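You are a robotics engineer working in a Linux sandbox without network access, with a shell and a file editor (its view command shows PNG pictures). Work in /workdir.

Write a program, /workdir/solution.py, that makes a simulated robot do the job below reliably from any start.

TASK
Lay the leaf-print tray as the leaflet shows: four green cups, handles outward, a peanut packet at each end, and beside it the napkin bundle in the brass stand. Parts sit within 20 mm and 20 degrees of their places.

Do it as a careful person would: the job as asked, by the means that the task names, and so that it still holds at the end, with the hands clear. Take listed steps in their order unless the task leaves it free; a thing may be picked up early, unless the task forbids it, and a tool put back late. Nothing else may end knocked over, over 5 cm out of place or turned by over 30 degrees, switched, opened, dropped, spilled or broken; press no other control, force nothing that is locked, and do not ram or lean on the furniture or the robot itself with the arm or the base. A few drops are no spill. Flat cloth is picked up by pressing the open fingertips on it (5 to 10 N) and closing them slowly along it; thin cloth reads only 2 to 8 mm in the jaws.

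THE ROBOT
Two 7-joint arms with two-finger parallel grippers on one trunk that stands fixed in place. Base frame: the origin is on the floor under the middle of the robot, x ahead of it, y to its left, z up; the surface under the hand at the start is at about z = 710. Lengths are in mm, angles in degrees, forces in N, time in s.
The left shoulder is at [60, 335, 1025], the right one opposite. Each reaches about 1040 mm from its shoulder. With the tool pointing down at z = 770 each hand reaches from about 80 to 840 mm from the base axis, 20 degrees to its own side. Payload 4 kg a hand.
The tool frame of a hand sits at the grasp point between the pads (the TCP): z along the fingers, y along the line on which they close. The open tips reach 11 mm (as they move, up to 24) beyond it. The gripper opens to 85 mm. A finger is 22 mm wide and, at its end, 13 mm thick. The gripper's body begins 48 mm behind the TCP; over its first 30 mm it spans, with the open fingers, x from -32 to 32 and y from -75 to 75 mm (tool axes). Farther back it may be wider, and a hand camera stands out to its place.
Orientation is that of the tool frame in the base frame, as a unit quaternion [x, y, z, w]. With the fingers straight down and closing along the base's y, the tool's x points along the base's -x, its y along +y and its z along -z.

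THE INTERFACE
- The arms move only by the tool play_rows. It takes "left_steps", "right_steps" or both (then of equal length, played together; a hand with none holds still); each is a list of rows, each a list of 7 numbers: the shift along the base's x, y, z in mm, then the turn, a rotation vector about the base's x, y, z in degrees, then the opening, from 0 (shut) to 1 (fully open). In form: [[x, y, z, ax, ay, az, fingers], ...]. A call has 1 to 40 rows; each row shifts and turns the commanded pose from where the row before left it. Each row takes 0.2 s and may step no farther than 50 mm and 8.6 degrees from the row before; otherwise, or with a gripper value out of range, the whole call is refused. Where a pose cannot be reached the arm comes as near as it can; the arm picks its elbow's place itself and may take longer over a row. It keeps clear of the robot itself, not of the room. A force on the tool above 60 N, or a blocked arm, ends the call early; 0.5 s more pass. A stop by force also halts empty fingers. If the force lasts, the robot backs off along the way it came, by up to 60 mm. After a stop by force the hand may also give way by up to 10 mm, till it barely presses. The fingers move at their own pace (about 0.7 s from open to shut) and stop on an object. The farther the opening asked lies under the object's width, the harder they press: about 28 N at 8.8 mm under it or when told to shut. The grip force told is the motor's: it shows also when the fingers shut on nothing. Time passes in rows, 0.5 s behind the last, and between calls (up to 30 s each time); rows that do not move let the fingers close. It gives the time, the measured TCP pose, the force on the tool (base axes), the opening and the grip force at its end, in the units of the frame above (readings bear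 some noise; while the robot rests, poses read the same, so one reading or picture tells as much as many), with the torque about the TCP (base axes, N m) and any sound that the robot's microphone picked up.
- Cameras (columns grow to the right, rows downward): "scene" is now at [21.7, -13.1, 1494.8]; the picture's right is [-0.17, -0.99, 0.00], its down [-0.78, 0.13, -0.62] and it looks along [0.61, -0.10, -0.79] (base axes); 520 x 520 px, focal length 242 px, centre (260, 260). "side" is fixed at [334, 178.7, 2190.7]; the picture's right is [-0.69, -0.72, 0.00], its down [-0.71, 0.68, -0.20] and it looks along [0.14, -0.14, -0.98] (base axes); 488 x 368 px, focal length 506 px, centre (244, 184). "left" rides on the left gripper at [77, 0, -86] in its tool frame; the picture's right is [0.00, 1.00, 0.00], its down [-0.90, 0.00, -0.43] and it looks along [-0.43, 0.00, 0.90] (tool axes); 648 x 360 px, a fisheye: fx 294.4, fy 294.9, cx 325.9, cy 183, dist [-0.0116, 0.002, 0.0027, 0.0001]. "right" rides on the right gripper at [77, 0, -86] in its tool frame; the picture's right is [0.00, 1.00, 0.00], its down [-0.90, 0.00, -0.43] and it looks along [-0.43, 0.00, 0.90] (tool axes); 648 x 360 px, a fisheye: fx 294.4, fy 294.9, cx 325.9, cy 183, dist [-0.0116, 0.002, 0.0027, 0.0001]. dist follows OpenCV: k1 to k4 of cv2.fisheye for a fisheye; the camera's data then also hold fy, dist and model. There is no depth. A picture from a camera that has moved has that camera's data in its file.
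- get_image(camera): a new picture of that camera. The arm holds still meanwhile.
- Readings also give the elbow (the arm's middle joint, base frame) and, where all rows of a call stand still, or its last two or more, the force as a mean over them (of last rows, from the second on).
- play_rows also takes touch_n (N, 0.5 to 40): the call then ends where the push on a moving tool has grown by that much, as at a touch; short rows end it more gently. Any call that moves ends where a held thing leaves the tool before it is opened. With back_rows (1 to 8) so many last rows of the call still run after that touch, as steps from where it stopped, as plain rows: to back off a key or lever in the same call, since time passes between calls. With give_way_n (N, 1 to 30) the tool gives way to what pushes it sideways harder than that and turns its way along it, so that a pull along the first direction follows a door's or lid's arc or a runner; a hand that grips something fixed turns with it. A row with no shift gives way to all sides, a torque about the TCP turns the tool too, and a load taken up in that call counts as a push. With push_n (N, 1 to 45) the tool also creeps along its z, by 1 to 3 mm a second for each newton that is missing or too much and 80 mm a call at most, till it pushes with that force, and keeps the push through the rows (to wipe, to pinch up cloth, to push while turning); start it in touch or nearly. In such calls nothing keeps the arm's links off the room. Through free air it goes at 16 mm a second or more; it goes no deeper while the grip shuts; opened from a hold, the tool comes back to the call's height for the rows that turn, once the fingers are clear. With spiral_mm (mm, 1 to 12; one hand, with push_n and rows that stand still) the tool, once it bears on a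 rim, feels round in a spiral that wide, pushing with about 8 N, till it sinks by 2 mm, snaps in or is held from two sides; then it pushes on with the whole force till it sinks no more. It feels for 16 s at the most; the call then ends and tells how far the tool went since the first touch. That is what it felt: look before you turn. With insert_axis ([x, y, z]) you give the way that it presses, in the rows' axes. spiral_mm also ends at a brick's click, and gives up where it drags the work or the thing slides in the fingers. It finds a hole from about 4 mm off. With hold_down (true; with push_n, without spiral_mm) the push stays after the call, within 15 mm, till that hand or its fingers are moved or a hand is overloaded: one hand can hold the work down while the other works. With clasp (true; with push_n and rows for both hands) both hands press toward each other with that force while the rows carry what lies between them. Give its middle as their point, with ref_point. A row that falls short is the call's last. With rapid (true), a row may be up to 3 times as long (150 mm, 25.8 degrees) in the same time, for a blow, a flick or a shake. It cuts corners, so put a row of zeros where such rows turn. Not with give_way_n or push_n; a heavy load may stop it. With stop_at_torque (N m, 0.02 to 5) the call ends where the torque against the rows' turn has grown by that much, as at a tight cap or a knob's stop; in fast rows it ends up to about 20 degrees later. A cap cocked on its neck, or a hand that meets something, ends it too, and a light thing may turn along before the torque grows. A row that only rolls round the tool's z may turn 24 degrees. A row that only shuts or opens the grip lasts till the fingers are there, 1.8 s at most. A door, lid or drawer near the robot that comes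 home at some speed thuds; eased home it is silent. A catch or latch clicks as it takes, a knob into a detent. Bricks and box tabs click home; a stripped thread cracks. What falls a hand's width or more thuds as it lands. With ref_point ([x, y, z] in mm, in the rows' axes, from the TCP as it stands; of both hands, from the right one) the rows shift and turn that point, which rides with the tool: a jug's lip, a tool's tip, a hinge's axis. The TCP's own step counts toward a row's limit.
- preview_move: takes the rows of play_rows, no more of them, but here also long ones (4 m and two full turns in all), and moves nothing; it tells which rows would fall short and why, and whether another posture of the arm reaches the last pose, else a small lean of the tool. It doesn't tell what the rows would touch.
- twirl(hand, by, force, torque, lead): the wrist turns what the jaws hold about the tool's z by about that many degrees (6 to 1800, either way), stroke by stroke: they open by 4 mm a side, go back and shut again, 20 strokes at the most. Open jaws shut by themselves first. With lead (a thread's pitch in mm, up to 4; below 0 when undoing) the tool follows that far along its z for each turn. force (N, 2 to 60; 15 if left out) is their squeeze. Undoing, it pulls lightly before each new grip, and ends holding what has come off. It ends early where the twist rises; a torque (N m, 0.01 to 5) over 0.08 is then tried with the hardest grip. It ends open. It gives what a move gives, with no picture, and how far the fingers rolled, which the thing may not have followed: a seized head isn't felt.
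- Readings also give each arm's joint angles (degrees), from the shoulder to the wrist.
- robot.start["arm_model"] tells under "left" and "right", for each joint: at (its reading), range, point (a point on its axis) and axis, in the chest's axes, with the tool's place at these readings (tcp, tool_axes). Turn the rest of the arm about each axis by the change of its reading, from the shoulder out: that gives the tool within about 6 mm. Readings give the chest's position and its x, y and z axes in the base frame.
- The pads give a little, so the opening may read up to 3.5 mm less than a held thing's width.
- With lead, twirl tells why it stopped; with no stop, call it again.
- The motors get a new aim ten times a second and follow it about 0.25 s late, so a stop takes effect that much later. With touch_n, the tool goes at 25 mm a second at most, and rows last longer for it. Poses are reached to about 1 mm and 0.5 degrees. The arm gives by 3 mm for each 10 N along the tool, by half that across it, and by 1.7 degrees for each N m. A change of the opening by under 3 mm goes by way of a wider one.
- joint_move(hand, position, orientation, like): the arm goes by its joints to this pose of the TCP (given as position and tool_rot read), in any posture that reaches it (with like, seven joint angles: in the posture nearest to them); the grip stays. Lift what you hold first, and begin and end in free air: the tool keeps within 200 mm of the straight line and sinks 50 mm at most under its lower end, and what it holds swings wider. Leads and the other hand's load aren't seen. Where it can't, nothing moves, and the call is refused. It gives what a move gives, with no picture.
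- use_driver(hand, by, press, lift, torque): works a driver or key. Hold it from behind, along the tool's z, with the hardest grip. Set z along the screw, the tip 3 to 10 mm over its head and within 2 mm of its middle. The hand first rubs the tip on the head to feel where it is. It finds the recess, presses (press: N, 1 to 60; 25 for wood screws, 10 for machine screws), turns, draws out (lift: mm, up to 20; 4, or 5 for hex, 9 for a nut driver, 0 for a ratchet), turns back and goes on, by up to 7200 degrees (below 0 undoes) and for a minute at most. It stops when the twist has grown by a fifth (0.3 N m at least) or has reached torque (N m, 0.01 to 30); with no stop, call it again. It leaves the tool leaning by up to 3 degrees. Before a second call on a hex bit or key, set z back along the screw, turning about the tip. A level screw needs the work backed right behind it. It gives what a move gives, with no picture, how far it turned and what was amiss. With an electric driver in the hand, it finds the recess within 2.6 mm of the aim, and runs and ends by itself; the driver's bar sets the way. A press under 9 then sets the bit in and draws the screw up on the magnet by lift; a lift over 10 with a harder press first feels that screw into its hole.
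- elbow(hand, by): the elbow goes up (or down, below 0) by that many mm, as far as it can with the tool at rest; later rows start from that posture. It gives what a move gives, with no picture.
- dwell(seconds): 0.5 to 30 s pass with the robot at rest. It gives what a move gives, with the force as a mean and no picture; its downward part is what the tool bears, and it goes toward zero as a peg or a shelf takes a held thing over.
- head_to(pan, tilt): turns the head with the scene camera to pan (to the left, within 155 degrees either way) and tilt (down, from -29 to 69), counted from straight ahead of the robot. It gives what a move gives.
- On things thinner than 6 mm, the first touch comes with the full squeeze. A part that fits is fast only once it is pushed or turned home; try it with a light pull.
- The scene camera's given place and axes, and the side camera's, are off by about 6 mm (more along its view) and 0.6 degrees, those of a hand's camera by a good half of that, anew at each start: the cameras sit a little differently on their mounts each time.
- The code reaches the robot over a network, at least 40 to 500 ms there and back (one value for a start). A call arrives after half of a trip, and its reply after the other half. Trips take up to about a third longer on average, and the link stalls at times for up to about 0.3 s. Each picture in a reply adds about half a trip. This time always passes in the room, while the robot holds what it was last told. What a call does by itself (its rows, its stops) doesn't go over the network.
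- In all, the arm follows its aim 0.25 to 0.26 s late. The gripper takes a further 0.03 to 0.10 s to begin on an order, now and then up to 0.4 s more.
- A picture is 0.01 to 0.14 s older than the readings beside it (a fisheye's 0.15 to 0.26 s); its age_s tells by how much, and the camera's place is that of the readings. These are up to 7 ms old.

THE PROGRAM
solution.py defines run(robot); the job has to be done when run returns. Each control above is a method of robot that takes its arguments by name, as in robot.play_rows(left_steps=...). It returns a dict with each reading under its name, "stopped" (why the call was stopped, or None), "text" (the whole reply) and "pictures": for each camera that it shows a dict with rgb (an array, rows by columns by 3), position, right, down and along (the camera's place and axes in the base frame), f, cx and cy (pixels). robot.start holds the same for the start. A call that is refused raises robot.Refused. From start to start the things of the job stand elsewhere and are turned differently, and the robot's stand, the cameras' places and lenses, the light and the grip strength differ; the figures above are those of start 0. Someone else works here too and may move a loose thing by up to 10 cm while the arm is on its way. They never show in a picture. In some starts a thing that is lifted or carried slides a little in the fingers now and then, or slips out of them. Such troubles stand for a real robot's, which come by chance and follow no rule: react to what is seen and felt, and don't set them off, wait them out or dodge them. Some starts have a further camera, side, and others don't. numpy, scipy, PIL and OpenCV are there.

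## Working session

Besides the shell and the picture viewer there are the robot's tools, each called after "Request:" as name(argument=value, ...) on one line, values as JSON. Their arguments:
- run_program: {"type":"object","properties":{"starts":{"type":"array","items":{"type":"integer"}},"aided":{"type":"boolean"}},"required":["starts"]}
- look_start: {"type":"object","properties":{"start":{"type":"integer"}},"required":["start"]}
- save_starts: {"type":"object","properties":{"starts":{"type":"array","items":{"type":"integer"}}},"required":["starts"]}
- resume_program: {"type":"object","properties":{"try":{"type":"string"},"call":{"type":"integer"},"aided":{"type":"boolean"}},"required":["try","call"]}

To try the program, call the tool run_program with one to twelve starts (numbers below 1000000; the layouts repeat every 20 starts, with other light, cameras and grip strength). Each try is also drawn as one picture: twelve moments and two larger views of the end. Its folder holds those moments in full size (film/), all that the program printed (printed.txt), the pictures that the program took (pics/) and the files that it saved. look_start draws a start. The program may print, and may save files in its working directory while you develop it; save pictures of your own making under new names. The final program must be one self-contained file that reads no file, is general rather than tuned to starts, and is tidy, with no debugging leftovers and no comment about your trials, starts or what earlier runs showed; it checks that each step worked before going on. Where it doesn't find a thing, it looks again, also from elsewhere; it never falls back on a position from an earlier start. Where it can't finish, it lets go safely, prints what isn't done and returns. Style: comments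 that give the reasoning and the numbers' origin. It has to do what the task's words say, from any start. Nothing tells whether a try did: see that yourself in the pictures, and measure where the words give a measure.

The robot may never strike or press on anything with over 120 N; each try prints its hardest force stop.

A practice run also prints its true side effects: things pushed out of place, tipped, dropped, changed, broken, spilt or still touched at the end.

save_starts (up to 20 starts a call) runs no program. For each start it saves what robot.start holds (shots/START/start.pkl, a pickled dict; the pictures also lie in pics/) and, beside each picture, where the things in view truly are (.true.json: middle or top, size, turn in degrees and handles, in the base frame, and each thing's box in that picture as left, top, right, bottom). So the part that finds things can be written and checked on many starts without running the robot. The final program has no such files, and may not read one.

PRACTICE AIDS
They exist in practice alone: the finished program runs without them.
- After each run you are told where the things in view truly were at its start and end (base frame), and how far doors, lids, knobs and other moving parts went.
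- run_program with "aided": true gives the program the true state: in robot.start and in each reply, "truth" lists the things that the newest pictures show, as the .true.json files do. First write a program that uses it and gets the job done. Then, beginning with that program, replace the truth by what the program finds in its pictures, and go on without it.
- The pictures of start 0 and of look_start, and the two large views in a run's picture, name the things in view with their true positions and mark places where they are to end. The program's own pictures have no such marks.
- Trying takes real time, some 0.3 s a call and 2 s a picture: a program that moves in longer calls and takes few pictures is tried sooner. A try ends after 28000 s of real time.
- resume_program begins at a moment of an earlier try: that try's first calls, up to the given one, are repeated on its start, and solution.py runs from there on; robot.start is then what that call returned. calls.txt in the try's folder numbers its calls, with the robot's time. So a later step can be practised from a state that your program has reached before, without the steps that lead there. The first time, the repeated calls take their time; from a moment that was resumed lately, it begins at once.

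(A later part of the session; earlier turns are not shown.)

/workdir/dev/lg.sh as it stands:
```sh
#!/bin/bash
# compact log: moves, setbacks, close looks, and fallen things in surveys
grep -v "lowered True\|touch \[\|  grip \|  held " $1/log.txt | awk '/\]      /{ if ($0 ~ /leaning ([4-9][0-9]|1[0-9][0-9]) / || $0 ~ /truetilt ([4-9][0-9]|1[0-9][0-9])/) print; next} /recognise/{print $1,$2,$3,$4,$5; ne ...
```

```bash
cd /workdir && cat src/c_vision.py
```

```text
# ----------------------------------------------------------------------------------------------
# Seeing
# ----------------------------------------------------------------------------------------------

SEEN = 0.37          # a thing's outline matches by 0.45 to 0.8 where it is, by under 0.3 elsewhere
STILL_SEEN = 0.22    # a weaker match will do for a thing that shows where it is known to be
SEARCHED = (420, 600)   # half the depth and width of the area in which things are sought
HANDLE_SEEN = 0.15   # a handle in view scores 0.2 to 0.7


def white_of(rgb):
    """The placemat's colour, as the reference for white: it is the largest pale area in view."""
    pixels = rgb.reshape(-1, 3)
    paleness = pixels.min(1)
    return np.median(pixels[paleness >= np.percentile(paleness, 96)], 0) + 1.0


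def colour_maps(rgb):
    """How well each pixel fits each colour, 0 to 1.

    The limits lie between the colours as measured on the things, against the placemat's white.
    As (log red/green, log blue/green): table (0.42, -0.66), board (0.31, -0.44), china and paper
    (0.1, -0.15), green glaze (-0.2, -0.5), packet (1.1, -0.3). Brass differs from wood in its hue
    (0 red, 1 yellow): wood stays under 0.55, and brass is over 0.6 unless it is very deep in colour.
    """
    smooth = cv2.GaussianBlur(rgb, (0, 0), 0.7) + 0.005
    (r, g, blue), log = np.moveaxis(smooth, 2, 0), np.log(smooth)
    a, b, light = log[..., 0] - log[..., 1], log[..., 2] - log[..., 1], log.max(2)
    red = ramp(a, 0.6, 0.8) * ramp(b, -0.75, -0.55) * ramp(light, -1.1, -0.8)
    hue, depth = (g - blue) / np.maximum(r - blue, 0.001), 1 - blue / r
    brass = (ramp(hue + 0.15 * ramp(depth, 0.75, 1), 0.54, 0.62) * ramp(hue, 1.05, 0.95)
             * ramp(depth, 0.25, 0.4))
    return {
        'white': ramp(b - a, -0.58, -0.42) * ramp(a, -0.2, -0.1) * ramp(light, -1.9, -1.5),
        'green': ramp(a + 0.4 * b, -0.04, -0.14) * ramp(a, 0.14, 0.04) * ramp(light, -2.5, -2.1),
        'glaze': ramp(a + 0.4 * b, -0.1, -0.25) * ramp(a, 0.02, -0.15) * ramp(log[..., 1], -1.5, -0.7),
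        'red': red,
        'brass': brass,
        'wood': ramp(a, 0.1, 0.2) * ramp(light, -1.0, -0.5) * (1 - red) * (1 - brass),
        'print': 1 - ramp(b, -0.16, -0.08) * ramp(light, -0.9, -0.6),
    }


class View:
    """A hand camera's picture, with its colours and its fisheye geometry."""

    def __init__(self, picture, white, mount_error, tool, opening):
        self.picture = picture
        self.centre = np.array([picture['cx'], picture['cy']])
        self.focal = np.array([picture['f'], picture['fy']])
        self.mount(mount_error)
        self.rgb = (picture['rgb'] / white).astype(np.float32)
        self.colours = colour_maps(self.rgb)
        # The lens shows nothing beyond 325 px from the centre, and the fingers hide their part.
        self.clear = np.zeros(self.rgb.shape[:2], np.uint8)
        cv2.circle(self.clear, tuple(self.centre.astype(int)), 312, 1, -1)
        self.clear[[0, 1, -2, -1]] = 0
        palm_and_links = [grid((-16, 16), (-30, 30), (-70, -48))] + [
            grid((-9, 9), (60 * side, 75 * side), (-93, -33)) for side in (1, -1)]
        for block in finger_blocks(opening) + palm_and_links:
            self.blot(self.clear, apply(tool, block), 5)

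    def mount(self, error):
        """Places the camera, given its mount's error: shift and turn in its own axes."""
        axes = np.array([self.picture[k] for k in ('right', 'down', 'along')]).T
        self.origin = self.picture['position'] + axes @ error[:3]
        self.axes = axes @ turn(error[3:])

    def distortion(self, angle):
        return np.polyval([*self.picture['dist'][::-1], 1], angle ** 2)

    def project(self, points):
        p = (points - self.origin) @ self.axes
        off = np.hypot(p[..., 0], p[..., 1]) + 1e-9
        angle = np.arctan2(off, p[..., 2])
        return self.centre + self.focal * p[..., :2] * (angle * self.distortion(angle) / off)[..., None]

    def rays(self, pixels):
        q = (pixels - self.centre) / self.focal
        off = angle = np.linalg.norm(q, axis=-1, keepdims=True) + 1e-9
        for _ in range(5):
            angle = off / self.distortion(angle)
        return np.concatenate([q / off * np.sin(angle), np.cos(angle)], -1) @ self.axes.T

    def blot(self, mask, points, margin):
        hull = cv2.convexHull(np.clip(self.project(points), -2000, 2000).round().astype(np.int32))
        cv2.fillConvexPoly(mask, hull, 0)
        cv2.polylines(mask, [hull], True, 0, 2 * margin)

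    def clear_for(self, thing, others):
        """Where `thing` can show: the clear part of the picture less what stands before it."""
        mask = self.clear.copy()
        distance = np.linalg.norm(thing.middle - self.origin)
        for other in others:
            nearer = np.linalg.norm(other.middle - self.origin) < distance
            itself = other.kind == thing.kind and np.linalg.norm(other.middle - thing.middle) < 25
            if not itself and other.kind not in FLAT and (nearer or thing.kind in FLAT):
                self.blot(mask, other.corners, 2)
            elif (thing.kind, other.kind) == ('bundle', 'stand') and other.distance(thing.middle) < 0:
                # In the stand, the bundle is behind the plate on the camera's side.
                self.blot(mask, apply(other.T, arch(math.copysign(12, local(other.T, self.origin)[1]))), 2)
        return mask


def sample(image, pixels):
    """The image's values at a two-dimensional array of pixel places; 0 outside it."""
    return cv2.remap(image, pixels.astype(np.float32), None, cv2.INTER_LINEAR)


def plan_points(centre, half, step, z):
    """A level grid of points about `centre`; its rows run along x, its columns along y."""
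    x, y = (c + np.arange(-h, h + 1, step) for c, h in zip(centre, half))
    return np.stack(np.broadcast_arrays(x[:, None], y[None], z), -1).astype(float)


def calibrate(views, tray):
    """The error of a camera's mount, from the tray's print seen with the hand turned differently.

    The pictures are laid onto the tray's floor, where corners of the print are easy to follow from
    one to the next. The mount is right when all rays to a corner meet in one point. Returns None
    if too few corners are found.
    """
    level = TABLE_Z + 1 + TRAY_FLOOR
    floor = plan_points(tray.T[:2, 3], (130, 210), 1, level)
    plans = []
    for view in views:
        grey = np.log(sample(view.rgb[..., 1], view.project(floor)) + 0.05)
        detail = cv2.GaussianBlur(grey, (0, 0), 1) - cv2.GaussianBlur(grey, (0, 0), 6)
        plans.append(np.clip(128 + 110 * detail, 0, 255).astype(np.uint8))
    corners = cv2.goodFeaturesToTrack(plans[0], 500, 0.03, 6)
    if corners is None:
        return None
    pixels, seen = [], []
    for view, plan in zip(views, plans):
        there, found, _ = cv2.calcOpticalFlowPyrLK(plans[0], plan, corners, None, maxLevel=2)
        back = cv2.calcOpticalFlowPyrLK(plan, plans[0], there, None, maxLevel=2)[0]
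        pixels.append(view.project(floor[0, 0] + there[:, 0, 1:] * X + there[:, 0, :1] * Y))
        # A corner counts if following it back leads home, if it has moved no farther than the
        # mount's error can explain (15 mm), and if it is clear of the fingers.
        seen.append((found[:, 0] > 0) & (np.linalg.norm(back - corners, axis=2)[:, 0] < 0.3)
                    & (np.linalg.norm(there - corners, axis=2)[:, 0] < 15)
                    & (sample(cv2.erode(view.clear, np.ones((15, 15))), pixels[-1][None])[0] > 0))
    keep = np.sum(seen, 0) >= 3
    if keep.sum() < 30:
        return None
    pixels, seen = np.array(pixels)[:, keep], np.array(seen)[:, keep]
    places = floor[0, 0] + corners[keep, 0, 1:] * X + corners[keep, 0, :1] * Y
    on_floor = plan_distance(local(tray.T, places), (97.5, 172.5), 60) < -30

    def misses(error):
        for view in views:
            view.mount(error)
        rays = np.array([view.rays(p) for view, p in zip(views, pixels)])
        across = (np.eye(3) - rays[..., None] * rays[..., None, :]) * seen[..., None, None]
        pulls = sum(m @ view.origin for m, view in zip(across, views))
        points = (np.linalg.pinv(across.sum(0)) @ pulls[..., None])[..., 0]
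        miss = np.array([view.project(points) for view in views]) - pixels
        # Rays alone tell little about a shift along the view; the floor's known height does. The
        # last terms say that the error is about as small as stated: 3 mm and 0.3 degrees.
        return np.r_[miss[seen].ravel(), 0.1 * (points[on_floor, 2] - level), error[:3] / 10, error[3:]]

    error = least_squares(misses, np.zeros(6), loss='cauchy', f_scale=0.3).x
    misses(error)
    return error


def outlines(thing, view):
    """Yields the outline of each patch as the camera sees it: colour, points, outward normals."""
    ahead = unit(unit(thing.corners - view.origin).sum(0))
    side = unit(np.cross(ahead, (0.6, 0.8, 0)))
    axes = np.array([side, np.cross(ahead, side), ahead]).T
    distance = np.linalg.norm(thing.middle - view.origin)

    def flat(points):
        p = (points - view.origin) @ axes
        return (p[:, :2] / np.maximum(p[:, 2:], 1) * distance).astype(np.float32)

    shown = []
    for colour, corners, normal in LOOKS[thing.kind]:
        corners = apply(thing.T, corners)
        if normal is None or thing.T[:3, :3] @ normal @ unit(view.origin - corners.mean(0)) > 0.12:
            hull = corners[cv2.convexHull(flat(corners), returnPoints=False)[:, 0]]
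            # Each edge spans a plane with the camera; the patch lies on one side of all of them.
            normals = unit(np.cross(hull - view.origin, np.roll(hull, -1, 0) - hull))
            normals *= np.sign(normals @ (view.origin - hull.mean(0)))[:, None]
            shown.append((colour, hull, normals))
    for i, (colour, hull, normals) in enumerate(shown):
        edges = np.roll(hull, -1, 0) - hull
        lengths = np.linalg.norm(np.roll(flat(hull), -1, 0) - flat(hull), axis=1) + 1e-6
        ends = np.cumsum(lengths)
        at = np.linspace(0, ends[-1], int(np.clip(ends[-1] / 3, 12, 200)), endpoint=False)
        edge = np.searchsorted(ends, at)
        points = hull[edge] + edges[edge] * (1 - (ends[edge] - at) / lengths[edge])[:, None]
        free = np.ones(len(points), bool)
        for j, (other_colour, _, planes) in enumerate(shown):
            if j > i or (j < i and other_colour == colour):
                free &= ((points - view.origin) @ planes.T).max(1) > 1
        if free.any():
            yield colour, points[free], normals[edge][free]


def edges_near(view, mask, colour, points, normals, reach):
    """Colour edges on short lines across an outline: their offsets in px and their strengths.

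    An edge counts if the patch's colour lies inside it, and more so if it does not lie outside.
    """
    start = view.project(points)
    per_mm = view.project(points + normals) - start
    scale = np.linalg.norm(per_mm, axis=1)
    steps = np.arange(-reach - 2, reach + 3)
    line = start[:, None] + (per_mm / scale[:, None])[:, None] * steps[:, None]
    rgb, fits, clear = (sample(image, line) for image in (view.rgb, view.colours[colour], mask))
    change = np.linalg.norm(rgb[:, 2:] - rgb[:, :-2], axis=2)
    before, here, after = change[:, :-2], change[:, 1:-1], change[:, 2:]
    offsets = steps[2:-2] + np.clip((after - before) / (2 * (2 * here - before - after) + 1e-6), -1, 1)
    contrast = np.tanh(here / (0.25 * np.linalg.norm(rgb[:, 2:-2], axis=2) + 0.03))
    strengths = (contrast * (here >= before) * (here > after) * clear[:, 2:-2]
                 * fits[:, :-4] * (1 - 0.75 * fits[:, 4:]))
    return offsets, strengths, scale, clear[:, reach + 2] > 0


def match(thing, view, mask):
    """The share of the outline that can show in this view, and the share of that which does."""
    found, shows = [np.zeros(0)], [np.zeros(0, bool)]
    for colour, points, normals in outlines(thing, view):
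        offsets, strengths, scale, clear = edges_near(view, mask, colour, points, normals, 6)
        slack = 1 + scale[:, None]   # a pixel for the picture and a millimetre for the model
        found.append((strengths * np.exp(-0.5 * (offsets / slack) ** 2)).max(1))
        shows.append(clear)
    found, shows = np.concatenate(found), np.concatenate(shows)
    return shows.sum() / max(len(shows), 1), found[shows].sum() / max(shows.sum(), 1)


def fit(thing, views, others, doubt, search=8, axes=np.eye(3)):
    """Moves a thing's model until its outlines lie on the colour edges of the views.

    `doubt` says how far the first guess may be off: along and about the given axes. The edges are
    sought within `search` mm at first and then ever nearer, so that the pose is found from afar
    but ends up resting on the right edges alone. Returns a new Thing, with its match as quality.
    """
    in_sight = [view for view in views if sample(view.clear, view.project(thing.corners)[None]).any()]
    views = in_sight or views[:1]
    masks = [view.clear_for(thing, others) for view in views]
    now = Thing(thing.kind, thing.T)
    axes = np.kron(np.eye(2), axes)
    stiffness = axes @ np.diag(6 / np.square(doubt)) @ axes.T   # 6: neighbouring edge points err together
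    for width in np.geomspace(search, 1.0, 8):
        middle = now.middle
        normal_matrix = stiffness.copy()
        pull = stiffness @ np.r_[thing.middle - middle, turn_between(now.T, thing.T)]
        for view, mask in zip(views, masks):
            pixels = max(width * view.focal[0] / np.linalg.norm(middle - view.origin), 1.2)
            for colour, points, normals in outlines(now, view):
                offsets, strengths, scale, _ = edges_near(view, mask, colour, points, normals,
                                                          int(2.5 * pixels) + 1)
                odds = strengths ** 2 * np.exp(-0.5 * (offsets / pixels) ** 2)
                total = odds.sum(1)
                miss = (odds * offsets).sum(1) / (total + 1e-9) / scale
                weight = total / (total + 0.15) * np.minimum(scale, 1.5) ** 2 / width
                rates = np.c_[normals, np.radians(np.cross(points - middle, normals))]
                normal_matrix += rates.T @ (rates * weight[:, None])
                pull += rates.T @ (miss * weight)
        step = np.linalg.solve(normal_matrix, pull)
        now.T = pose(middle + step[:3], turn(step[3:])) @ shifted(now.T, -middle)
    shares, matches = np.array([match(now, view, mask) for view, mask in zip(views, masks)]).T
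    # Too little in view is no evidence: it takes a third of an outline at least.
    now.quality = shares @ matches / max(shares.sum(), 0.35)
    return now


def handle_scores(cup, views, others, angles):
    """The evidence that a bar of green glaze stands out from a cup, for each of several turns of it."""
    turns = cup.T[:3, :3] @ turn(angles[:, None] * Z)
    points = cup.T[:3, 3] + HANDLE[1:-1] @ turns.transpose(0, 2, 1)
    along = unit(HANDLE[2:] - HANDLE[:-2]) @ turns.transpose(0, 2, 1)
    score, shown = np.zeros(len(angles)), np.zeros(len(angles))
    for view in views:
        sight = unit(view.origin - points)
        way = local(cup.T, points + sight * np.arange(4, 90, 4)[:, None, None, None])
        hidden = ((np.hypot(way[..., 0], way[..., 1]) < 30) & (way[..., 2] < 64)).any(0)
        across, sideways = np.cross(along, sight), turns[:, None, :, 1]
        across = unit(across + 0.3 * sideways * np.sign((across * sideways).sum(2, keepdims=True)))
        pixels = view.project(points)
        glaze = sample(view.colours['glaze'], pixels)
        # A tube's width to either side there should be no glaze. The handle's top tells most; its
        # foot is in the cup's shadow.
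        flanks = [sample(view.colours['glaze'], view.project(points + side * across)) for side in (-6, 6)]
        weight = ~hidden * sample(view.clear_for(cup, others), pixels) * (np.arange(7, 0, -1) / 4)
        weight *= np.linalg.norm(view.project(points + across) - pixels, axis=2)   # near views tell more
        bar = glaze - 0.5 * np.maximum(*flanks) - 0.3 * np.minimum(*flanks)
        score += (weight * (bar - 0.3 * (1 - sample(view.colours['green'], pixels)))).mean(1)
        shown += weight.mean(1)
    return score / (shown + 0.5)


def find_handle(cup, views, others):
    """Turns a cup about its axis to where its handle shows. A known one stays unless it is seen elsewhere."""
    angles = np.arange(-180, 180, 3.0)
    score = handle_scores(cup, views, others, angles)
    score = (np.roll(score, 1) + 2 * score + np.roll(score, -1)) / 4
    best = np.argmax(score + 0.25 * cup.handle_known * np.exp(-(angles / 25) ** 2))
    if score[best] > HANDLE_SEEN or not cup.handle_known:
        cup.T = cup.T @ pose(rotation=turn(angles[best] * Z))
        cup.handle_known = score[best] > HANDLE_SEEN


def refine(guess, views, others):
    """Fits a rough guess. A thing is taken to stand level unless it clearly fits better leaning."""
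    level = (10, 10, 3, 0.01, 0.01, 10)   # the doubt of a guess: a few stencil cells, and no lean
    if guess.kind in FLAT:
        return fit(fit(guess, views, others, (30, 30, 1, 0.01, 0.01, 8), 20), views, others, level)
    thing = guess
    for _ in range(2):
        thing = fit(thing, views, others, (10, 10, 5, 12, 12, 15))
        if thing.quality < SEEN / 2:
            return thing
    # A free fit may stray onto the edges of the tray's print, so the guess has a second chance.
    standing = max((fit(Thing(guess.kind, upright(T)), views, others, level, 5) for T in (thing.T, guess.T)),
                   key=lambda fitted: fitted.quality)
    return standing if tilt_of(thing.T) < 5 or standing.quality > 0.85 * thing.quality else thing


def plan_of(views, colours, points):
    """Each of some colours as the views show it on a level grid of points."""
    pixels = [view.project(points) for view in views]
    clear = [sample(view.clear, p) for view, p in zip(views, pixels)]
    return {colour: sum(sample(view.colours[colour], p) * c for view, p, c in zip(views, pixels, clear))
            / np.maximum(sum(clear), 1).astype(np.float32) for colour in colours}


def peaks(score, least, apart):
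    """The cells in which a score is highest, best first and so many cells apart."""
    score = score.copy()
    while score.max() > least:
        i, j = np.unravel_index(score.argmax(), score.shape)
        yield i, j
        cv2.circle(score, (int(j), int(i)), apart, 0, -1)


def guesses(kind, views, centre, raised=0):
    """Likely poses of an upright thing, on the board's level or `raised` above it, best first.

    The pictures are laid onto the level of the thing's top and searched with a stencil of it.
    """
    step = 8 if kind in FLAT else 3
    corners, middle = CORNERS[kind], MIDDLE[kind]
    foot = TABLE_Z + raised + (0 if kind in FLAT else BOARD_TOP - 2)
    height = middle[2] if kind == 'stand' else corners[:, 2].max()   # the stand has no top to speak of
    points = plan_points(centre, SEARCHED, step, foot + height)
    patches = [(colour, c - middle) for colour, c, normal in LOOKS[kind] if normal is None or normal[2] > 0]
    plans = plan_of(views, [colour for colour, _ in patches], points)
    half = int(np.linalg.norm((corners - middle)[:, :2], axis=1).max() / step) + 4
    yaws = [0] if kind == 'cup' else range(-90, 90, 5) if kind in FLAT else range(-180, 180, 12)
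    scores = []
    for yaw in yaws:
        labels = np.zeros((2 * half + 1, 2 * half + 1), np.uint8)
        for colour, c in patches:
            cells = (c @ turn(yaw * Z).T)[:, 1::-1] / step + half
            cv2.fillConvexPoly(labels, cv2.convexHull(cells.round().astype(np.int32)),
                               1 + list(plans).index(colour))
        score = 0
        for label in np.unique(labels)[1:]:
            inside = labels == label
            outside = (cv2.dilate(inside.astype(np.uint8), np.ones((7, 7))) > 0) & ~inside
            stencil = inside / inside.sum() - 0.7 * outside / outside.sum()
            score = score + cv2.filter2D(list(plans.values())[label - 1], -1, stencil)
        if kind == 'cup':   # its green wall shows beside its white mouth
            score *= ramp(cv2.filter2D(plans['green'], -1, outside / outside.sum()), -0.02, 0.08)
        scores.append(score)
    for cell in peaks(np.max(scores, 0), 0.12, 30 // step):
        spin = turn(yaws[np.argmax([score[cell] for score in scores])] * Z)
        yield Thing(kind, pose((*(points[cell] - spin @ middle)[:2], foot), spin))


def lying_cups(views, centre, known):
    """Likely poses of cups that lie on their side, where glaze shows that belongs to no known thing.

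    From above such a cup is a green square, so every direction is tried on the outlines.
    """
    points = plan_points(centre, SEARCHED, 3, TABLE_Z + 34)   # the height of a lying cup's axis
    glaze = cv2.blur(plan_of(views, ['glaze'], points)['glaze'], (15, 15))
    for thing in known:
        glaze[thing.distance(points) < 18] = 0
    for cell in peaks(glaze, 0.3, 20):
        poses = [pose(points[cell], turn(yaw * Z) @ turn(90 * X)) @ pose(-MIDDLE['cup'])
                 for yaw in range(0, 360, 30)]
        fits = [fit(Thing('cup', T), views, known, (10, 10, 5, 12, 12, 15), 12) for T in poses]
        yield max(fits, key=lambda cup: cup.quality)
```

```bash
cd /workdir && cat dev/wrap.py; cat dev/x5.py; ls runs/027_start213; grep -n "tray" runs/027_start213/log.txt | head -60
```

```text
# ---- development wrapper: logs and records, changes nothing
import pickle, time, traceback
np.set_printoptions(precision=1, suppress=True, linewidth=200)
NAMES={'green cup':'cup','peanut packet':'packet','brass napkin stand':'stand','napkin bundle':'bundle','leaf-print serving tray':'tray','snack board':'board'}
SHOTS=[]; LOG=open('log.txt','w'); JOB=[]
def log(*a): print(f"[{JOB[0].arms.readings['clock']:.0f} p{len(SHOTS)-1}]",*a,file=LOG,flush=True)
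def vs_truth(th, shots):
    c=[t for s in shots for t in (s['truth'] or []) if NAMES.get(t['name'])==th.kind and 'centre' in t]
    if not c: return ''
    bc=apply(th.T,{'cup':(10,0,31.5),'packet':(0,0,9.5),'stand':(0,0,34),'bundle':(0,0,52.5),'tray':(0,0,8.5),'board':(0,0,17)}[th.kind])
    t=min(c,key=lambda t:np.linalg.norm(bc-t['centre']))
    dy=wrap(yaw_of(th.T)-t.get('yaw',0)-(90 if th.kind in('packet','tray','board') else 0))
    if th.kind in('stand','bundle','tray','board'): dy=wrap(2*dy)/2
    return f"err {bc-t['centre']} yaw {dy:.0f} truetilt {t.get('tilt')}"
class DevStop(BaseException): pass
class Spy:
    def __init__(s, r): s.r=r; s.start=r.start; s.Refused=r.Refused
    def __getattr__(s, n):
        f=getattr(s.r,n)
        def g(**k):
            try: out=f(**k)
            except s.Refused as e: log('REFUSED',n,str(e)[:200]); raise
            if n=='get_image':
                h=k['camera']; J=JOB[0]; t=J.arms.tool(h)
                SHOTS.append(dict(out['pictures'][h],hand=h,truth=out.get('truth'),tcp=(t[:3,3],t[:3,:3]),width=J.arms.width(h),things=[(x.kind,x.T.copy()) for x in J.scene.things]))
            elif n=='preview_move':
                if 'fall short' in out['text']: log('preview',out['text'][:300])
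            elif out.get('stopped'):
                h='left' if 'left_steps' in k or k.get('hand')=='left' else 'right'
                log('   stop',n,out['stopped'].split('; the comm')[0].replace('the force on the tool changed by as much as was asked','touch')[11:110],np.array(out[h+'_position']),np.array(out[h+'_force']))
            if n not in('get_image','preview_move'):
                for l in out['text'].split('\n'):
                    if 'sound' in l or 'heard' in l or 'short' in l: log('   text',l[:200])
            return out
        return g
def after(cls,name,fn):
    old=getattr(cls,name)
    def new(self,*a,**k):
        t0=time.process_time()
        try: out=old(self,*a,**k)
        except Setback as e: log('   failed',name,f'q{LASTQ[0]:.2f}'); raise
        fn(self,out,time.process_time()-t0,*a); return out
    setattr(cls,name,new)
def _rec(J,out,dt,views):
    log('recognise',out,f'{dt:.0f}s',J.mount_error)
    for t in J.scene.things: log('    ',t,f'q{t.quality:.2f}',vs_truth(t,SHOTS[-len(views):]))
after(Job,'recognise',_rec)
def _mv(J,m,dt,*a):
    if m:
        tool=m.start@m.grasp
        log(f'MOVE {m.part} -> {m.goal[:3,3]} yaw {yaw_of(m.goal):.0f} tip {tilt_of(m.goal):.0f} | {m.hand} pitch {180-tilt_of(tool):.0f} tcp {m.grasp[:3,3]} cost {m.cost:.1f} room {J.scene.hand_room(m.part,np.array([tool,m.goal@m.grasp]))} {dt:.0f}s')
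after(Job,'next_move',_mv)
_fit=fit; LASTQ=[0]
def fit(*a,**k):
    r=_fit(*a,**k); LASTQ[0]=r.quality; return r
after(Job,'locate',lambda J,o,dt,p,v,d: log('   close',p,f'q{LASTQ[0]:.2f}',vs_truth(p,SHOTS[-1:])))
after(Job,'pick',lambda J,o,dt,m: log('   grip',J.arms.width(m.hand),np.array(J.arms.readings[m.hand+'_force']),J.arms.readings[m.hand+'_moment']))
after(Job,'lower',lambda J,o,dt,m: log('   lowered',o,round(J.arms.tool(m.hand)[2,3]-(m.goal@m.grasp)[2,3],1)))
def _sur(J,o,dt,v,pl,p):
    if J.arms.holding: log('   held',p,vs_truth(p,SHOTS[-1:]))
after(Job,'check_surroundings',_sur)
_make=Job.make; BAD=[]
def make(J,m):
    if len(BAD)>=MAXBAD or J.arms.readings['clock']>MAXCLOCK: raise DevStop('dev stop')
    try: _make(J,m)
    except Setback as e: BAD.append(1); log('SETBACK',e); raise
Job.make=make
MAXBAD,MAXCLOCK=7,1800
_init=Job.__init__
def init(self,r): _init(self,r); JOB.append(self)
Job.__init__=init
_lt=Job.lay_tray
def _lay_tray(J):
    try: _lt(J)
    except Exception: print(traceback.format_exc()[-700:]); raise
Job.lay_tray=_lay_tray
_run=run
def run(robot):
    try: _run(Spy(robot))
    except DevStop: print('dev stop')
    except Exception: print(traceback.format_exc()[-500:])
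    finally:
        J=JOB[0]
        pickle.dump(dict(shots=SHOTS,white=J.white,mount=J.mount_error),open('rec.pkl','wb'))
        print('clock',J.arms.readings['clock'],'pics',len(SHOTS))

# ---- experiment: lets parts go at random moments of the carry
MAXBAD,MAXCLOCK=14,2600
RNG=np.random.default_rng(int(time.time()*1000)%2**31); DROPS={'cup':3,'stand':2,'packet':3,'bundle':0}; PLAN=[None]
_carry=Job.carry; _ml=Job.move_load
def carry(J,m):
    PLAN[0]=None
    if DROPS[m.part.kind] and RNG.random()<.6:
        w=[J.arms.tool(m.hand)]+J.planner.carry(m); tot=gap(w[0],w[1])[0]*2+sum(gap(a,b)[0] for a,b in zip(w[1:],w[2:]))
        PLAN[0]=RNG.uniform(0,tot)
    _carry(J,m)
def ml(J,m,target,step):
    if PLAN[0] is not None:
        rows=rows_between(J.arms.tool(m.hand),target,J.arms.opening[m.hand],step)
        for k,r in enumerate(rows):
            PLAN[0]-=np.linalg.norm(r[:3])*(2 if step==15 else 1)
            if PLAN[0]<0:
                o=(GRIP_WIDTH[m.part.kind]+7)/85; rows=rows[:k]+[r[:6]+[o] for r in rows[k:k+3]]+[[0.]*6+[o]]*3
                J.arms.play(m.hand,rows); J.arms.opening[m.hand]=o*85; J.arms.holding=False; DROPS[m.part.kind]-=1; PLAN[0]=None
                log('   DROP',m.part.kind,(J.arms.tool(m.hand)@np.linalg.inv(m.grasp))[:3,3]); J.check_grip(m)
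    _ml(J,m,target,step)
Job.carry=carry; Job.move_load=ml
calls.txt
film.png
log.txt
printed.txt
solution.py
2:[57 p7]      tray at (911, -20, 710), turned 1, leaning 0 q0.44 err [-0.6  2.5 -0.8] yaw 0 truetilt 0
13:[93 p12]      tray at (911, -20, 710), turned 1, leaning 0 q0.44 err [-0.7  2.2 -0.1] yaw 0 truetilt 0
30:[154 p19]      tray at (911, -20, 710), turned 1, leaning 0 q0.44 err [-1.7  3.2 -1.1] yaw -1 truetilt 0
40:[189 p24]      tray at (911, -20, 710), turned 1, leaning 0 q0.44 err [-1.7  3.2 -1.1] yaw -1 truetilt 0
55:[261 p30]      tray at (911, -20, 710), turned 1, leaning 0 q0.44 err [-1.7  3.2 -1.1] yaw -1 truetilt 0
65:[297 p35]      tray at (911, -20, 710), turned 1, leaning 0 q0.44 err [-1.7  3.2 -1.1] yaw -1 truetilt 0
87:[412 p44]      tray at (911, -20, 710), turned 1, leaning 0 q0.44 err [-1.7  3.2 -1.1] yaw 0 truetilt 0
96:[448 p49]      tray at (1144, 67, 702), turned 1, leaning 0 q0.51 err [231.2  89.5  -9. ] yaw -0 truetilt 0
108:[500 p54]      tray at (912, -21, 710), turned 1, leaning 0 q0.47 err [-1.   1.5 -2. ] yaw 0 truetilt 0
123:[533 p59]      tray at (912, -21, 710), turned 1, leaning 0 q0.47 err [-1.   1.5 -2. ] yaw 0 truetilt 0
145:[658 p72]      tray at (912, -21, 710), turned 1, leaning 0 q0.47 err [-1.   1.5 -2. ] yaw -1 truetilt 0
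161:[729 p78]      tray at (912, -21, 710), turned 1, leaning 0 q0.47 err [-1.   1.5 -2. ] yaw -1 truetilt 0
193:[905 p92]      tray at (912, -21, 710), turned 1, leaning 0 q0.47 err [-5.   1.5 -2. ] yaw -1 truetilt 0
209:[962 p98]      tray at (912, -21, 710), turned 1, leaning 0 q0.47 err [-11.    0.5  -2. ] yaw -2 truetilt 0
220:[1023 p106]      tray at (912, -21, 710), turned 1, leaning 0 q0.47 err [-11.    0.5  -2. ] yaw -2 truetilt 0
259:[1237 p123]      tray at (912, -21, 710), turned 1, leaning 0 q0.47 err [-12.   -0.5  -1. ] yaw -2 truetilt 0
275:[1286 p129]      tray at (912, -21, 710), turned 1, leaning 0 q0.47 err [-12.   -0.5  -2. ] yaw -2 truetilt 0
300:[1388 p140]      tray at (912, -21, 710), turned 1, leaning 0 q0.47 err [-12.   -0.5  -2. ] yaw -2 truetilt 0
319:[1456 p148]      tray at (912, -21, 710), turned 1, leaning 0 q0.47 err [-12.   -0.5  -2. ] yaw -2 truetilt 0
335:[1523 p154]      tray at (912, -21, 710), turned 1, leaning 0 q0.47 err [-12.   -0.5  -2. ] yaw -2 truetilt 0
352:[1593 p161]      tray at (912, -21, 710), turned 1, leaning 0 q0.47 err [-12.   -0.5  -2. ] yaw -2 truetilt 0
369:[1683 p168]      tray at (912, -21, 710), turned 1, leaning 0 q0.47 err [-12.   -0.5  -1. ] yaw -2 truetilt 0
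386:[1814 p176]      tray at (924, -20, 711), turned 4, leaning 0 q0.50 err [-1.2  2.3 -0.1] yaw 1 truetilt 0
411:[1921 p187]      tray at (924, -20, 711), turned 4, leaning 0 q0.50 err [-3.2  1.3 -0.1] yaw 1 truetilt 0
434:[2011 p196]      tray at (924, -20, 711), turned 4, leaning 0 q0.50 err [-3.2  1.3 -0.1] yaw 1 truetilt 0
452:[2075 p204]      tray at (924, -20, 711), turned 4, leaning 0 q0.50 err [-3.2  1.3 -0.1] yaw 1 truetilt 0
471:[2147 p212]      tray at (924, -20, 711), turned 4, leaning 0 q0.50 err [-3.2  1.3 -0.1] yaw 1 truetilt 0
488:[2235 p220]      tray at (924, -20, 711), turned 4, leaning 0 q0.50 err [-3.2  1.3 -0.1] yaw 1 truetilt 0
```

```bash
cd /workdir && W=150 bash dev/lg.sh runs/027_start213 | head -120; sed -n 85,110p runs/027_start213/log.txt | cut -c1-200
```

```text
[57 p7] recognise False 11s
[93 p12] recognise False 12s
[93 p12] MOVE cup at (700, -160, 718) t 4 l 0 -> [954.2 -57.7 714. ] yaw 1 tip 0 | right pitch 50 cost 2.6 room [12.8 99. ] 2s
[115 p13] close cup at (700, -160, 718) t 4 l 0 q0.92 err [-0.7 0.5 -0.5] yaw -1 truetilt 0
[131 p14] DROP cup [954.5 -56.6 754.2]
[131 p14] SETBACK no hold of the cup
[154 p19] recognise False 10s
[189 p24] recognise False 25s
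[189 p24] MOVE cup at (689, -68, 718) t 35 l 0 -> [952.3 20.3 714. ] yaw 1 tip 0 | right pitch 58 cost 1.5 room [24.5 99. ] 1s
[224 p25] close cup at (689, -68, 718) t 38 l 0 q0.91 err [-0.3 1. -0.5] yaw 1 truetilt 0
[234 p25] DROP cup [689.5 -68.7 756.4]
[234 p25] SETBACK no hold of the cup
[261 p30] recognise False 12s
[297 p35] recognise False 26s
[297 p35] MOVE cup at (689, -68, 718) t 35 l 0 -> [952.3 20.3 714. ] yaw 1 tip 0 | right pitch 58 cost 2.4 room [38.4 99. ] 2s
[334 p36] close cup at (689, -68, 718) t 35 l 0 q0.91 err [ 0. 0.6 -0.5] yaw 0 truetilt 0
[362 p38] close cup at (952, 20, 714) t 1 l 0 q0.69 err [ 0.3 0.5 -0.5] yaw -1 truetilt 0
[362 p38] MOVE cup at (544, -63, 718) t -67 l 0 -> [954.2 -57.7 714. ] yaw 1 tip 0 | right pitch 58 cost 3.5 room [12.4 9.1] 1s
[373 p39] close cup at (544, -63, 718) t -67 l 0 q0.92 err [-1.5 -0.2 -0.5] yaw -1 truetilt 0
[387 p39] DROP cup [857.9 -60.3 754. ]
[387 p39] SETBACK no hold of the cup
[412 p44] recognise False 13s
[448 p49] recognise False 28s
[448 p49] REFUSED joint_move it found no way there; nothing moved
[481 p49] REFUSED joint_move it found no way there; nothing moved
[500 p54] recognise False 7s
[500 p54] REFUSED joint_move it found no way there; nothing moved
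[510 p54] REFUSED joint_move it found no way there; nothing moved
[528 p58] REFUSED joint_move it found no way there; nothing moved
[532 p58] REFUSED joint_move it found no way there; nothing moved
[533 p59] recognise False 16s
[533 p59] MOVE cup at (953, -79, 714) t 11 l 0 -> [954.9 -59.5 714. ] yaw 1 tip 0 | right pitch 50 cost 3.5 room [21.6 3.8] 1s
[556 p60] close cup at (953, -79, 714) t 8 l 0 q0.54 err [-1.5 0.2 -0.5] yaw -2 truetilt 0
[582 p62] close cup at (955, -59, 714) t 1 l 0 q0.57 err [-1.1 -0.2 -0.5] yaw -2 truetilt 0
[582 p62] MOVE cup at (525, -228, 719) t -171 l 16 -> [869. 16.5 714. ] yaw -179 tip 0 | left pitch 58 cost 1.9 room [99. 22.8] 1s
[624 p67] close cup at (525, -228, 719) t 135 l 16 q0.90 err [1.3 8.8 3.4] yaw -55 truetilt 18
[624 p67] failed pick q0.90
[624 p67] SETBACK the cup has moved
[658 p72] recognise True 7s
[658 p72] MOVE cup at (525, -230, 715) t -171 l 17 -> [869. 16.5 714. ] yaw -179 tip 0 | left pitch 66 cost 2.1 room [99. 11.6] 1s
[682 p73] close cup at (525, -230, 715) t -171 l 17 q0.84 err [-1.7 -0.8 -1.4] yaw -1 truetilt 18
[690 p73] stop play_rows row 9 (left hand): the held thing left the tool [ 512.9 -228.2 840.4] [ 1.2 -1.2 1.6]
[695 p73] SETBACK no hold of the cup
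[729 p78] recognise True 7s
[729 p78] MOVE cup at (519, -223, 714) t -174 l 13 -> [869. 16.5 714. ] yaw -179 tip 0 | left pitch 55 cost 2.0 room [99. 20.5] 1s
[754 p79] close cup at (519, -223, 714) t -174 l 13 q0.86 err [-1.3 0.9 -1.9] yaw -2 truetilt 14
[792 p81] close cup at (869, 16, 714) t -173 l 0 q0.65 err [-2.9 0.2 -0.5] yaw 0 truetilt 0
[792 p81] MOVE cup at (790, -61, 710) t -30 l 0 -> [665.5 -89.5 717.9] yaw -120 tip 0 | right pitch 24 cost 3.7 room [26.8 26.1] 3s
[808 p82] close cup at (790, -61, 710) t -30 l 0 q0.55 err [-1. 0.8 -1.9] yaw -2 truetilt 0
[835 p84] close cup at (663, -90, 718) t -120 l 0 q0.92 err [-2.4 0.1 -0.5] yaw -1 truetilt 0
[835 p84] MOVE cup at (663, -90, 718) t -120 l 0 -> [870.9 -61.5 714. ] yaw -179 tip 0 | right pitch 42 cost 1.0 room [86.7 9.6] 0s
[852 p85] close cup at (663, -90, 718) t -117 l 0 q0.86 err [-1.9 -0.2 -0.5] yaw 2 truetilt 0
[879 p87] close cup at (871, -61, 714) t 178 l 0 q0.66 err [-1.1 -0.2 -0.5] yaw -1 truetilt 0
[905 p92] recognise True 5s
[905 p92] MOVE stand at (615, 86, 718) t -178 l 0 -> [ 918.3 -285.4 710. ] yaw -179 tip 0 | right pitch 33 cost 1.1 room [18.2 99. ] 0s
[918 p93] close stand at (615, 86, 718) t -178 l 0 q0.48 err [-1.5 0.2 0. ] yaw -0 truetilt 0
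[938 p93] DROP stand [760.9 -71.3 806.3]
[938 p93] SETBACK no hold of the stand
[962 p98] recognise False 9s
[962 p98] cup at (852, -69, 740) t -142 l 82 q0.47 err [-1.8 -0. 2.3] yaw 19 truetilt 84
[1023 p106] recognise False 30s
[1023 p106] cup at (851, -69, 740) t -140 l 82 q0.47 err [-2.3 0.1 2. ] yaw 21 truetilt 84
[1023 p106] MOVE cup at (851, -69, 740) t -140 l 82 -> [606.3 -64.4 752.1] yaw -176 tip 86 | right pitch 69 cost 1.3 room [16.9 9.5] 8s
[1063 p107] close cup at (851, -69, 740) t -140 l 82 q0.50 err [-2.3 0.1 2. ] yaw 21 truetilt 84
[1094 p109] close cup at (597, -60, 752) t -177 l 86 q0.53 err [-7.4 2.1 9.7] yaw 34 truetilt 84
[1094 p109] MOVE cup at (597, -60, 752) t -177 l 86 -> [ 666.4 -119.5 717.9] yaw -80 tip 0 | right pitch 54 cost 0.7 room [48.5 46.6] 2s
[1110 p110] close cup at (595, -66, 752) t -177 l 86 q0.32 err [-9.7 -4.1 9.6] yaw 34 truetilt 84
[1138 p112] close cup at (679, -114, 718) t -80 l 0 q0.93 err [-1.6 -0.6 -0.5] yaw 2 truetilt 0
[1138 p112] MOVE cup at (973, -67, 714) t -5 l 0 -> [954.9 -59.5 714. ] yaw 1 tip 0 | right pitch 58 cost 1.9 room [13.5 12.9] 1s
[1150 p113] close cup at (973, -67, 714) t -8 l 0 q0.35 err [-1.5 0.8 -0.7] yaw -2 truetilt 0
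[1176 p115] close cup at (955, -59, 714) t 4 l 0 q0.42 err [-0.1 -0.7 -0.5] yaw 3 truetilt 0
[1176 p115] MOVE cup at (679, -114, 718) t -80 l 0 -> [870.9 -61.5 714. ] yaw -179 tip 0 | right pitch 33 cost 1.4 room [75.6 11.4] 0s
[1184 p116] close cup at (679, -114, 718) t -80 l 0 q0.91 err [-1.6 -0.6 -0.5] yaw 2 truetilt 0
[1212 p118] close cup at (871, -61, 714) t -179 l 0 q0.55 err [-0.1 0.3 -0.5] yaw 0 truetilt 0
[1237 p123] recognise True 6s
[1237 p123] MOVE stand at (750, -4, 715) t 175 l 0 -> [ 918.3 -285.4 710. ] yaw -179 tip 0 | right pitch 33 cost 4.1 room [ 2. 93.3] 0s
[1250 p124] close stand at (750, -4, 715) t 175 l 0 q0.50 err [-2.8 1. -0.4] yaw -0 truetilt 4
[1261 p124] DROP stand [749.3 -3.8 756.8]
[1261 p124] SETBACK no hold of the stand
[1286 p129] recognise True 8s
[1286 p129] MOVE stand at (750, -4, 715) t 175 l 0 -> [665.5 -89.5 717.9] yaw -120 tip 0 | right pitch 24 cost 3.6 room [15.9 88.2] 2s
[1302 p130] close stand at (750, -4, 715) t 175 l 0 q0.47 err [-5.8 1. -0.4] yaw 3 truetilt 4
[1328 p132] close stand at (666, -86, 718) t -120 l 0 q0.36 err [-1.8 -0.2 -0. ] yaw 0 truetilt 0
[1328 p132] MOVE stand at (666, -86, 718) t -120 l 0 -> [ 918.3 -285.4 710. ] yaw -179 tip 0 | right pitch 33 cost 1.1 room [87.9 93.3] 0s
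[1337 p133] close stand at (666, -86, 718) t -120 l 0 q0.36 err [-1.8 -0.2 -0. ] yaw 0 truetilt 0
[1363 p135] close stand at (918, -285, 710) t -179 l 0 q0.59 err [-2.7 -1.4 0. ] yaw 0 truetilt 0
[1388 p140] recognise True 5s
[1388 p140] MOVE bundle at (617, 29, 718) t 1 l 0 -> [ 918.3 -285.4 713. ] yaw 1 tip 0 | right pitch 42 cost 0.6 room [99. 11.8] 0s
[1400 p141] close bundle at (617, 29, 718) t 1 l 0 q0.82 err [-1. 0.2 0.2] yaw -1 truetilt 0
[1416 p142] close stand at (918, -285, 710) t -179 l 0 q0.63 err [-2.7 -1.4 0. ] yaw 0 truetilt 0
[1432 p143] close bundle at (918, -285, 713) t 1 l 0 q0.67 err [ 0.3 -0.4 -0.5] yaw -1 truetilt 0
[1456 p148] recognise True 9s
[1456 p148] MOVE packet at (612, 157, 718) t -1 l 0 -> [ 914.7 -135.5 728. ] yaw 1 tip 15 | right pitch 42 cost 2.4 room [10. 10.2] 8s
[1480 p149] close packet at (612, 157, 718) t -1 l 0 q0.60 err [-2.6 0.9 -0.5] yaw -1 truetilt 0
[1498 p149] DROP packet [ 746.9 -140.5 795.8]
[1498 p149] SETBACK no hold of the packet
[1523 p154] recognise True 13s
[1523 p154] MOVE packet at (752, -110, 711) t -0 l 0 -> [ 914.7 -135.5 733.7] yaw 1 tip 21 | right pitch 33 cost 2.8 room [12.7 12.7] 8s
[1549 p155] close packet at (752, -110, 711) t -0 l 0 q0.57 err [-2.5 0.2 -0.8] yaw -0 truetilt 3
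[1569 p156] DROP packet [ 885.2 -136.5 766.3]
[1569 p156] SETBACK no hold of the packet
[1593 p161] recognise True 10s
[1593 p161] MOVE packet at (643, 296, 715) t -72 l 14 -> [909.2 92.5 733.7] yaw 1 tip 21 | left pitch 46 cost 4.7 room [25.8 8.8] 22s
[1635 p162] close packet at (643, 296, 715) t -72 l 14 q0.63 err [-3.1 0.9 0.5] yaw 1 truetilt 12
[1653 p163] DROP packet [905.9 95.8 765.2]
[1653 p163] SETBACK no hold of the packet
[1683 p168] recognise True 9s
[1683 p168] MOVE packet at (873, -130, 716) t 6 l 12 -> [ 914.7 -135.5 733.7] yaw 1 tip 21 | right pitch 47 cost 7.9 room [2.9 6.6] 18s
[1723 p169] close packet at (873, -130, 716) t 6 l 12 q0.59 err [-1.2 0.9 -1.6] yaw -0 truetilt 9
[1754 p171] close packet at (918, -133, 714) t 7 l 0 q0.70 err [-1. 0.6 -0.5] yaw -0 truetilt 0
[1814 p176] recognise True 7s
[1814 p176] MOVE cup at (869, -61, 714) t -178 l 0 -> [884.3 -61.2 714. ] yaw -176 tip 0 | right pitch 42 cost 2.4 room [ 8.7 10.8] 1s
[1828 p177] close cup at (869, -61, 714) t -175 l 0 q0.61 err [-3.3 1.2 -0.5] yaw 3 truetilt 0
[1853 p179] close cup at (884, -61, 714) t -179 l 0 q0.65 err [-3.7 -0.4 -0.5] yaw 1 truetilt 0
[1853 p179] MOVE cup at (862, 26, 715) t 179 l 0 -> [879.4 16.6 714. ] yaw -176 tip 0 | left pitch 42 cost 3.3 room [22.2 5.1] 0s
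[1866 p180] close cup at (865, 26, 715) t 179 l 0 q0.75 err [-2.2 -0.7 0.4] yaw -1 truetilt 0
[1892 p182] close cup at (879, 17, 714) t -173 l 0 q0.69 err [-3.5 0.5 -0.5] yaw 3 truetilt 0
[1921 p187] recognise True 7s
[1921 p187] MOVE bundle at (918, -285, 713) t 1 l 0 -> [617.2 29.2 717.9] yaw 2 tip 0 | right pitch 42 cost 0.6 room [11.8 99. ] 0s
[1935 p188] close bundle at (918, -285, 713) t 1 l 0 q0.66 err [ 0.3 -0.4 -0.5] yaw -1 truetilt 0
[387 p39] SETBACK no hold of the cup
[412 p44] recognise False 13s {'right': array([ 5.3,  1. ,  5.3, -0.3,  0. ,  0. ])}
[412 p44]      tray at (911, -20, 710), turned 1, leaning 0 q0.44 err [-1.7  3.2 -1.1] yaw 0 truetilt 0
[412 p44]      board at (618, 14, 710), turned 2, leaning 0 q0.73 err [-1.4  0.2 -0.1] yaw -0 truetilt 0
[412 p44]      bundle at (617, 29, 718), turned 1, leaning 0 q0.71 err [-1.   0.2  0.2] yaw -1 truetilt 0
[412 p44]      cup at (525, -229, 715), turned -171, leaning 16 q0.59 err [-1.5 -0.4 -1.3] yaw -1 truetilt 18
[412 p44]      cup at (952, 20, 714), turned 4, leaning 0 q0.45 err [-0.7  1.  -0.5] yaw 2 truetilt 0
[412 p44]      stand at (615, 86, 718), turned -178, leaning 0 q0.48 err [-1.5  0.2  0. ] yaw -0 truetilt 0
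[412 p44]      packet at (643, 296, 715), turned -72, leaning 14 q0.60 err [-3.1  2.9  0.5] yaw 1 truetilt 13
[412 p44]      packet at (612, 157, 718), turned -1, leaning 0 q0.53 err [-2.6  0.9 -0.5] yaw -1 truetilt 0
[448 p49] recognise False 28s {'right': array([ 5.3,  1. ,  5.3, -0.3,  0. ,  0. ])}
[448 p49]      tray at (1144, 67, 702), turned 1, leaning 0 q0.51 err [231.2  89.5  -9. ] yaw -0 truetilt 0
[448 p49]      board at (618, 14, 710), turned 2, leaning 0 q0.73 err [-1.4  0.2 -0.1] yaw -0 truetilt 0
[448 p49]      bundle at (617, 29, 718), turned 1, leaning 0 q0.68 err [-1.   0.2  0.2] yaw -1 truetilt 0
[448 p49]      cup at (525, -229, 715), turned -171, leaning 16 q0.58 err [-1.5 -0.4 -1.3] yaw -1 truetilt 18
[448 p49]      cup at (952, 20, 714), turned 4, leaning 0 q0.47 err [-0.7  1.  -0.5] yaw 2 truetilt 0
[448 p49]      cup at (952, -79, 714), turned 158, leaning 0 q0.38 err [-21.5   3.1  -0.5] yaw 148 truetilt 0
[448 p49]      stand at (615, 86, 718), turned -178, leaning 0 q0.46 err [-1.5  0.2  0. ] yaw -0 truetilt 0
[448 p49]      packet at (643, 296, 715), turned -72, leaning 14 q0.58 err [-3.1  2.9  0.5] yaw 1 truetilt 13
[448 p49]      packet at (612, 157, 718), turned -1, leaning 0 q0.53 err [-2.6  0.9 -0.5] yaw -1 truetilt 0
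[448 p49] REFUSED joint_move it found no way there; nothing moved
[481 p49] REFUSED joint_move it found no way there; nothing moved
[500 p54] recognise False 7s {'right': array([ 5.3,  1. ,  5.3, -0.3,  0. ,  0. ])}
[500 p54]      tray at (912, -21, 710), turned 1, leaning 0 q0.47 err [-1.   1.5 -2. ] yaw 0 truetilt 0
[500 p54]      board at (618, 14, 710), turned 2, leaning 0 q0.73 err [-1.4  0.2 -0.1] yaw -0 truetilt 0
[500 p54]      bundle at (617, 29, 718), turned 1, leaning 0 q0.59 err [-1.   0.2  0.2] yaw -1 truetilt 0
```

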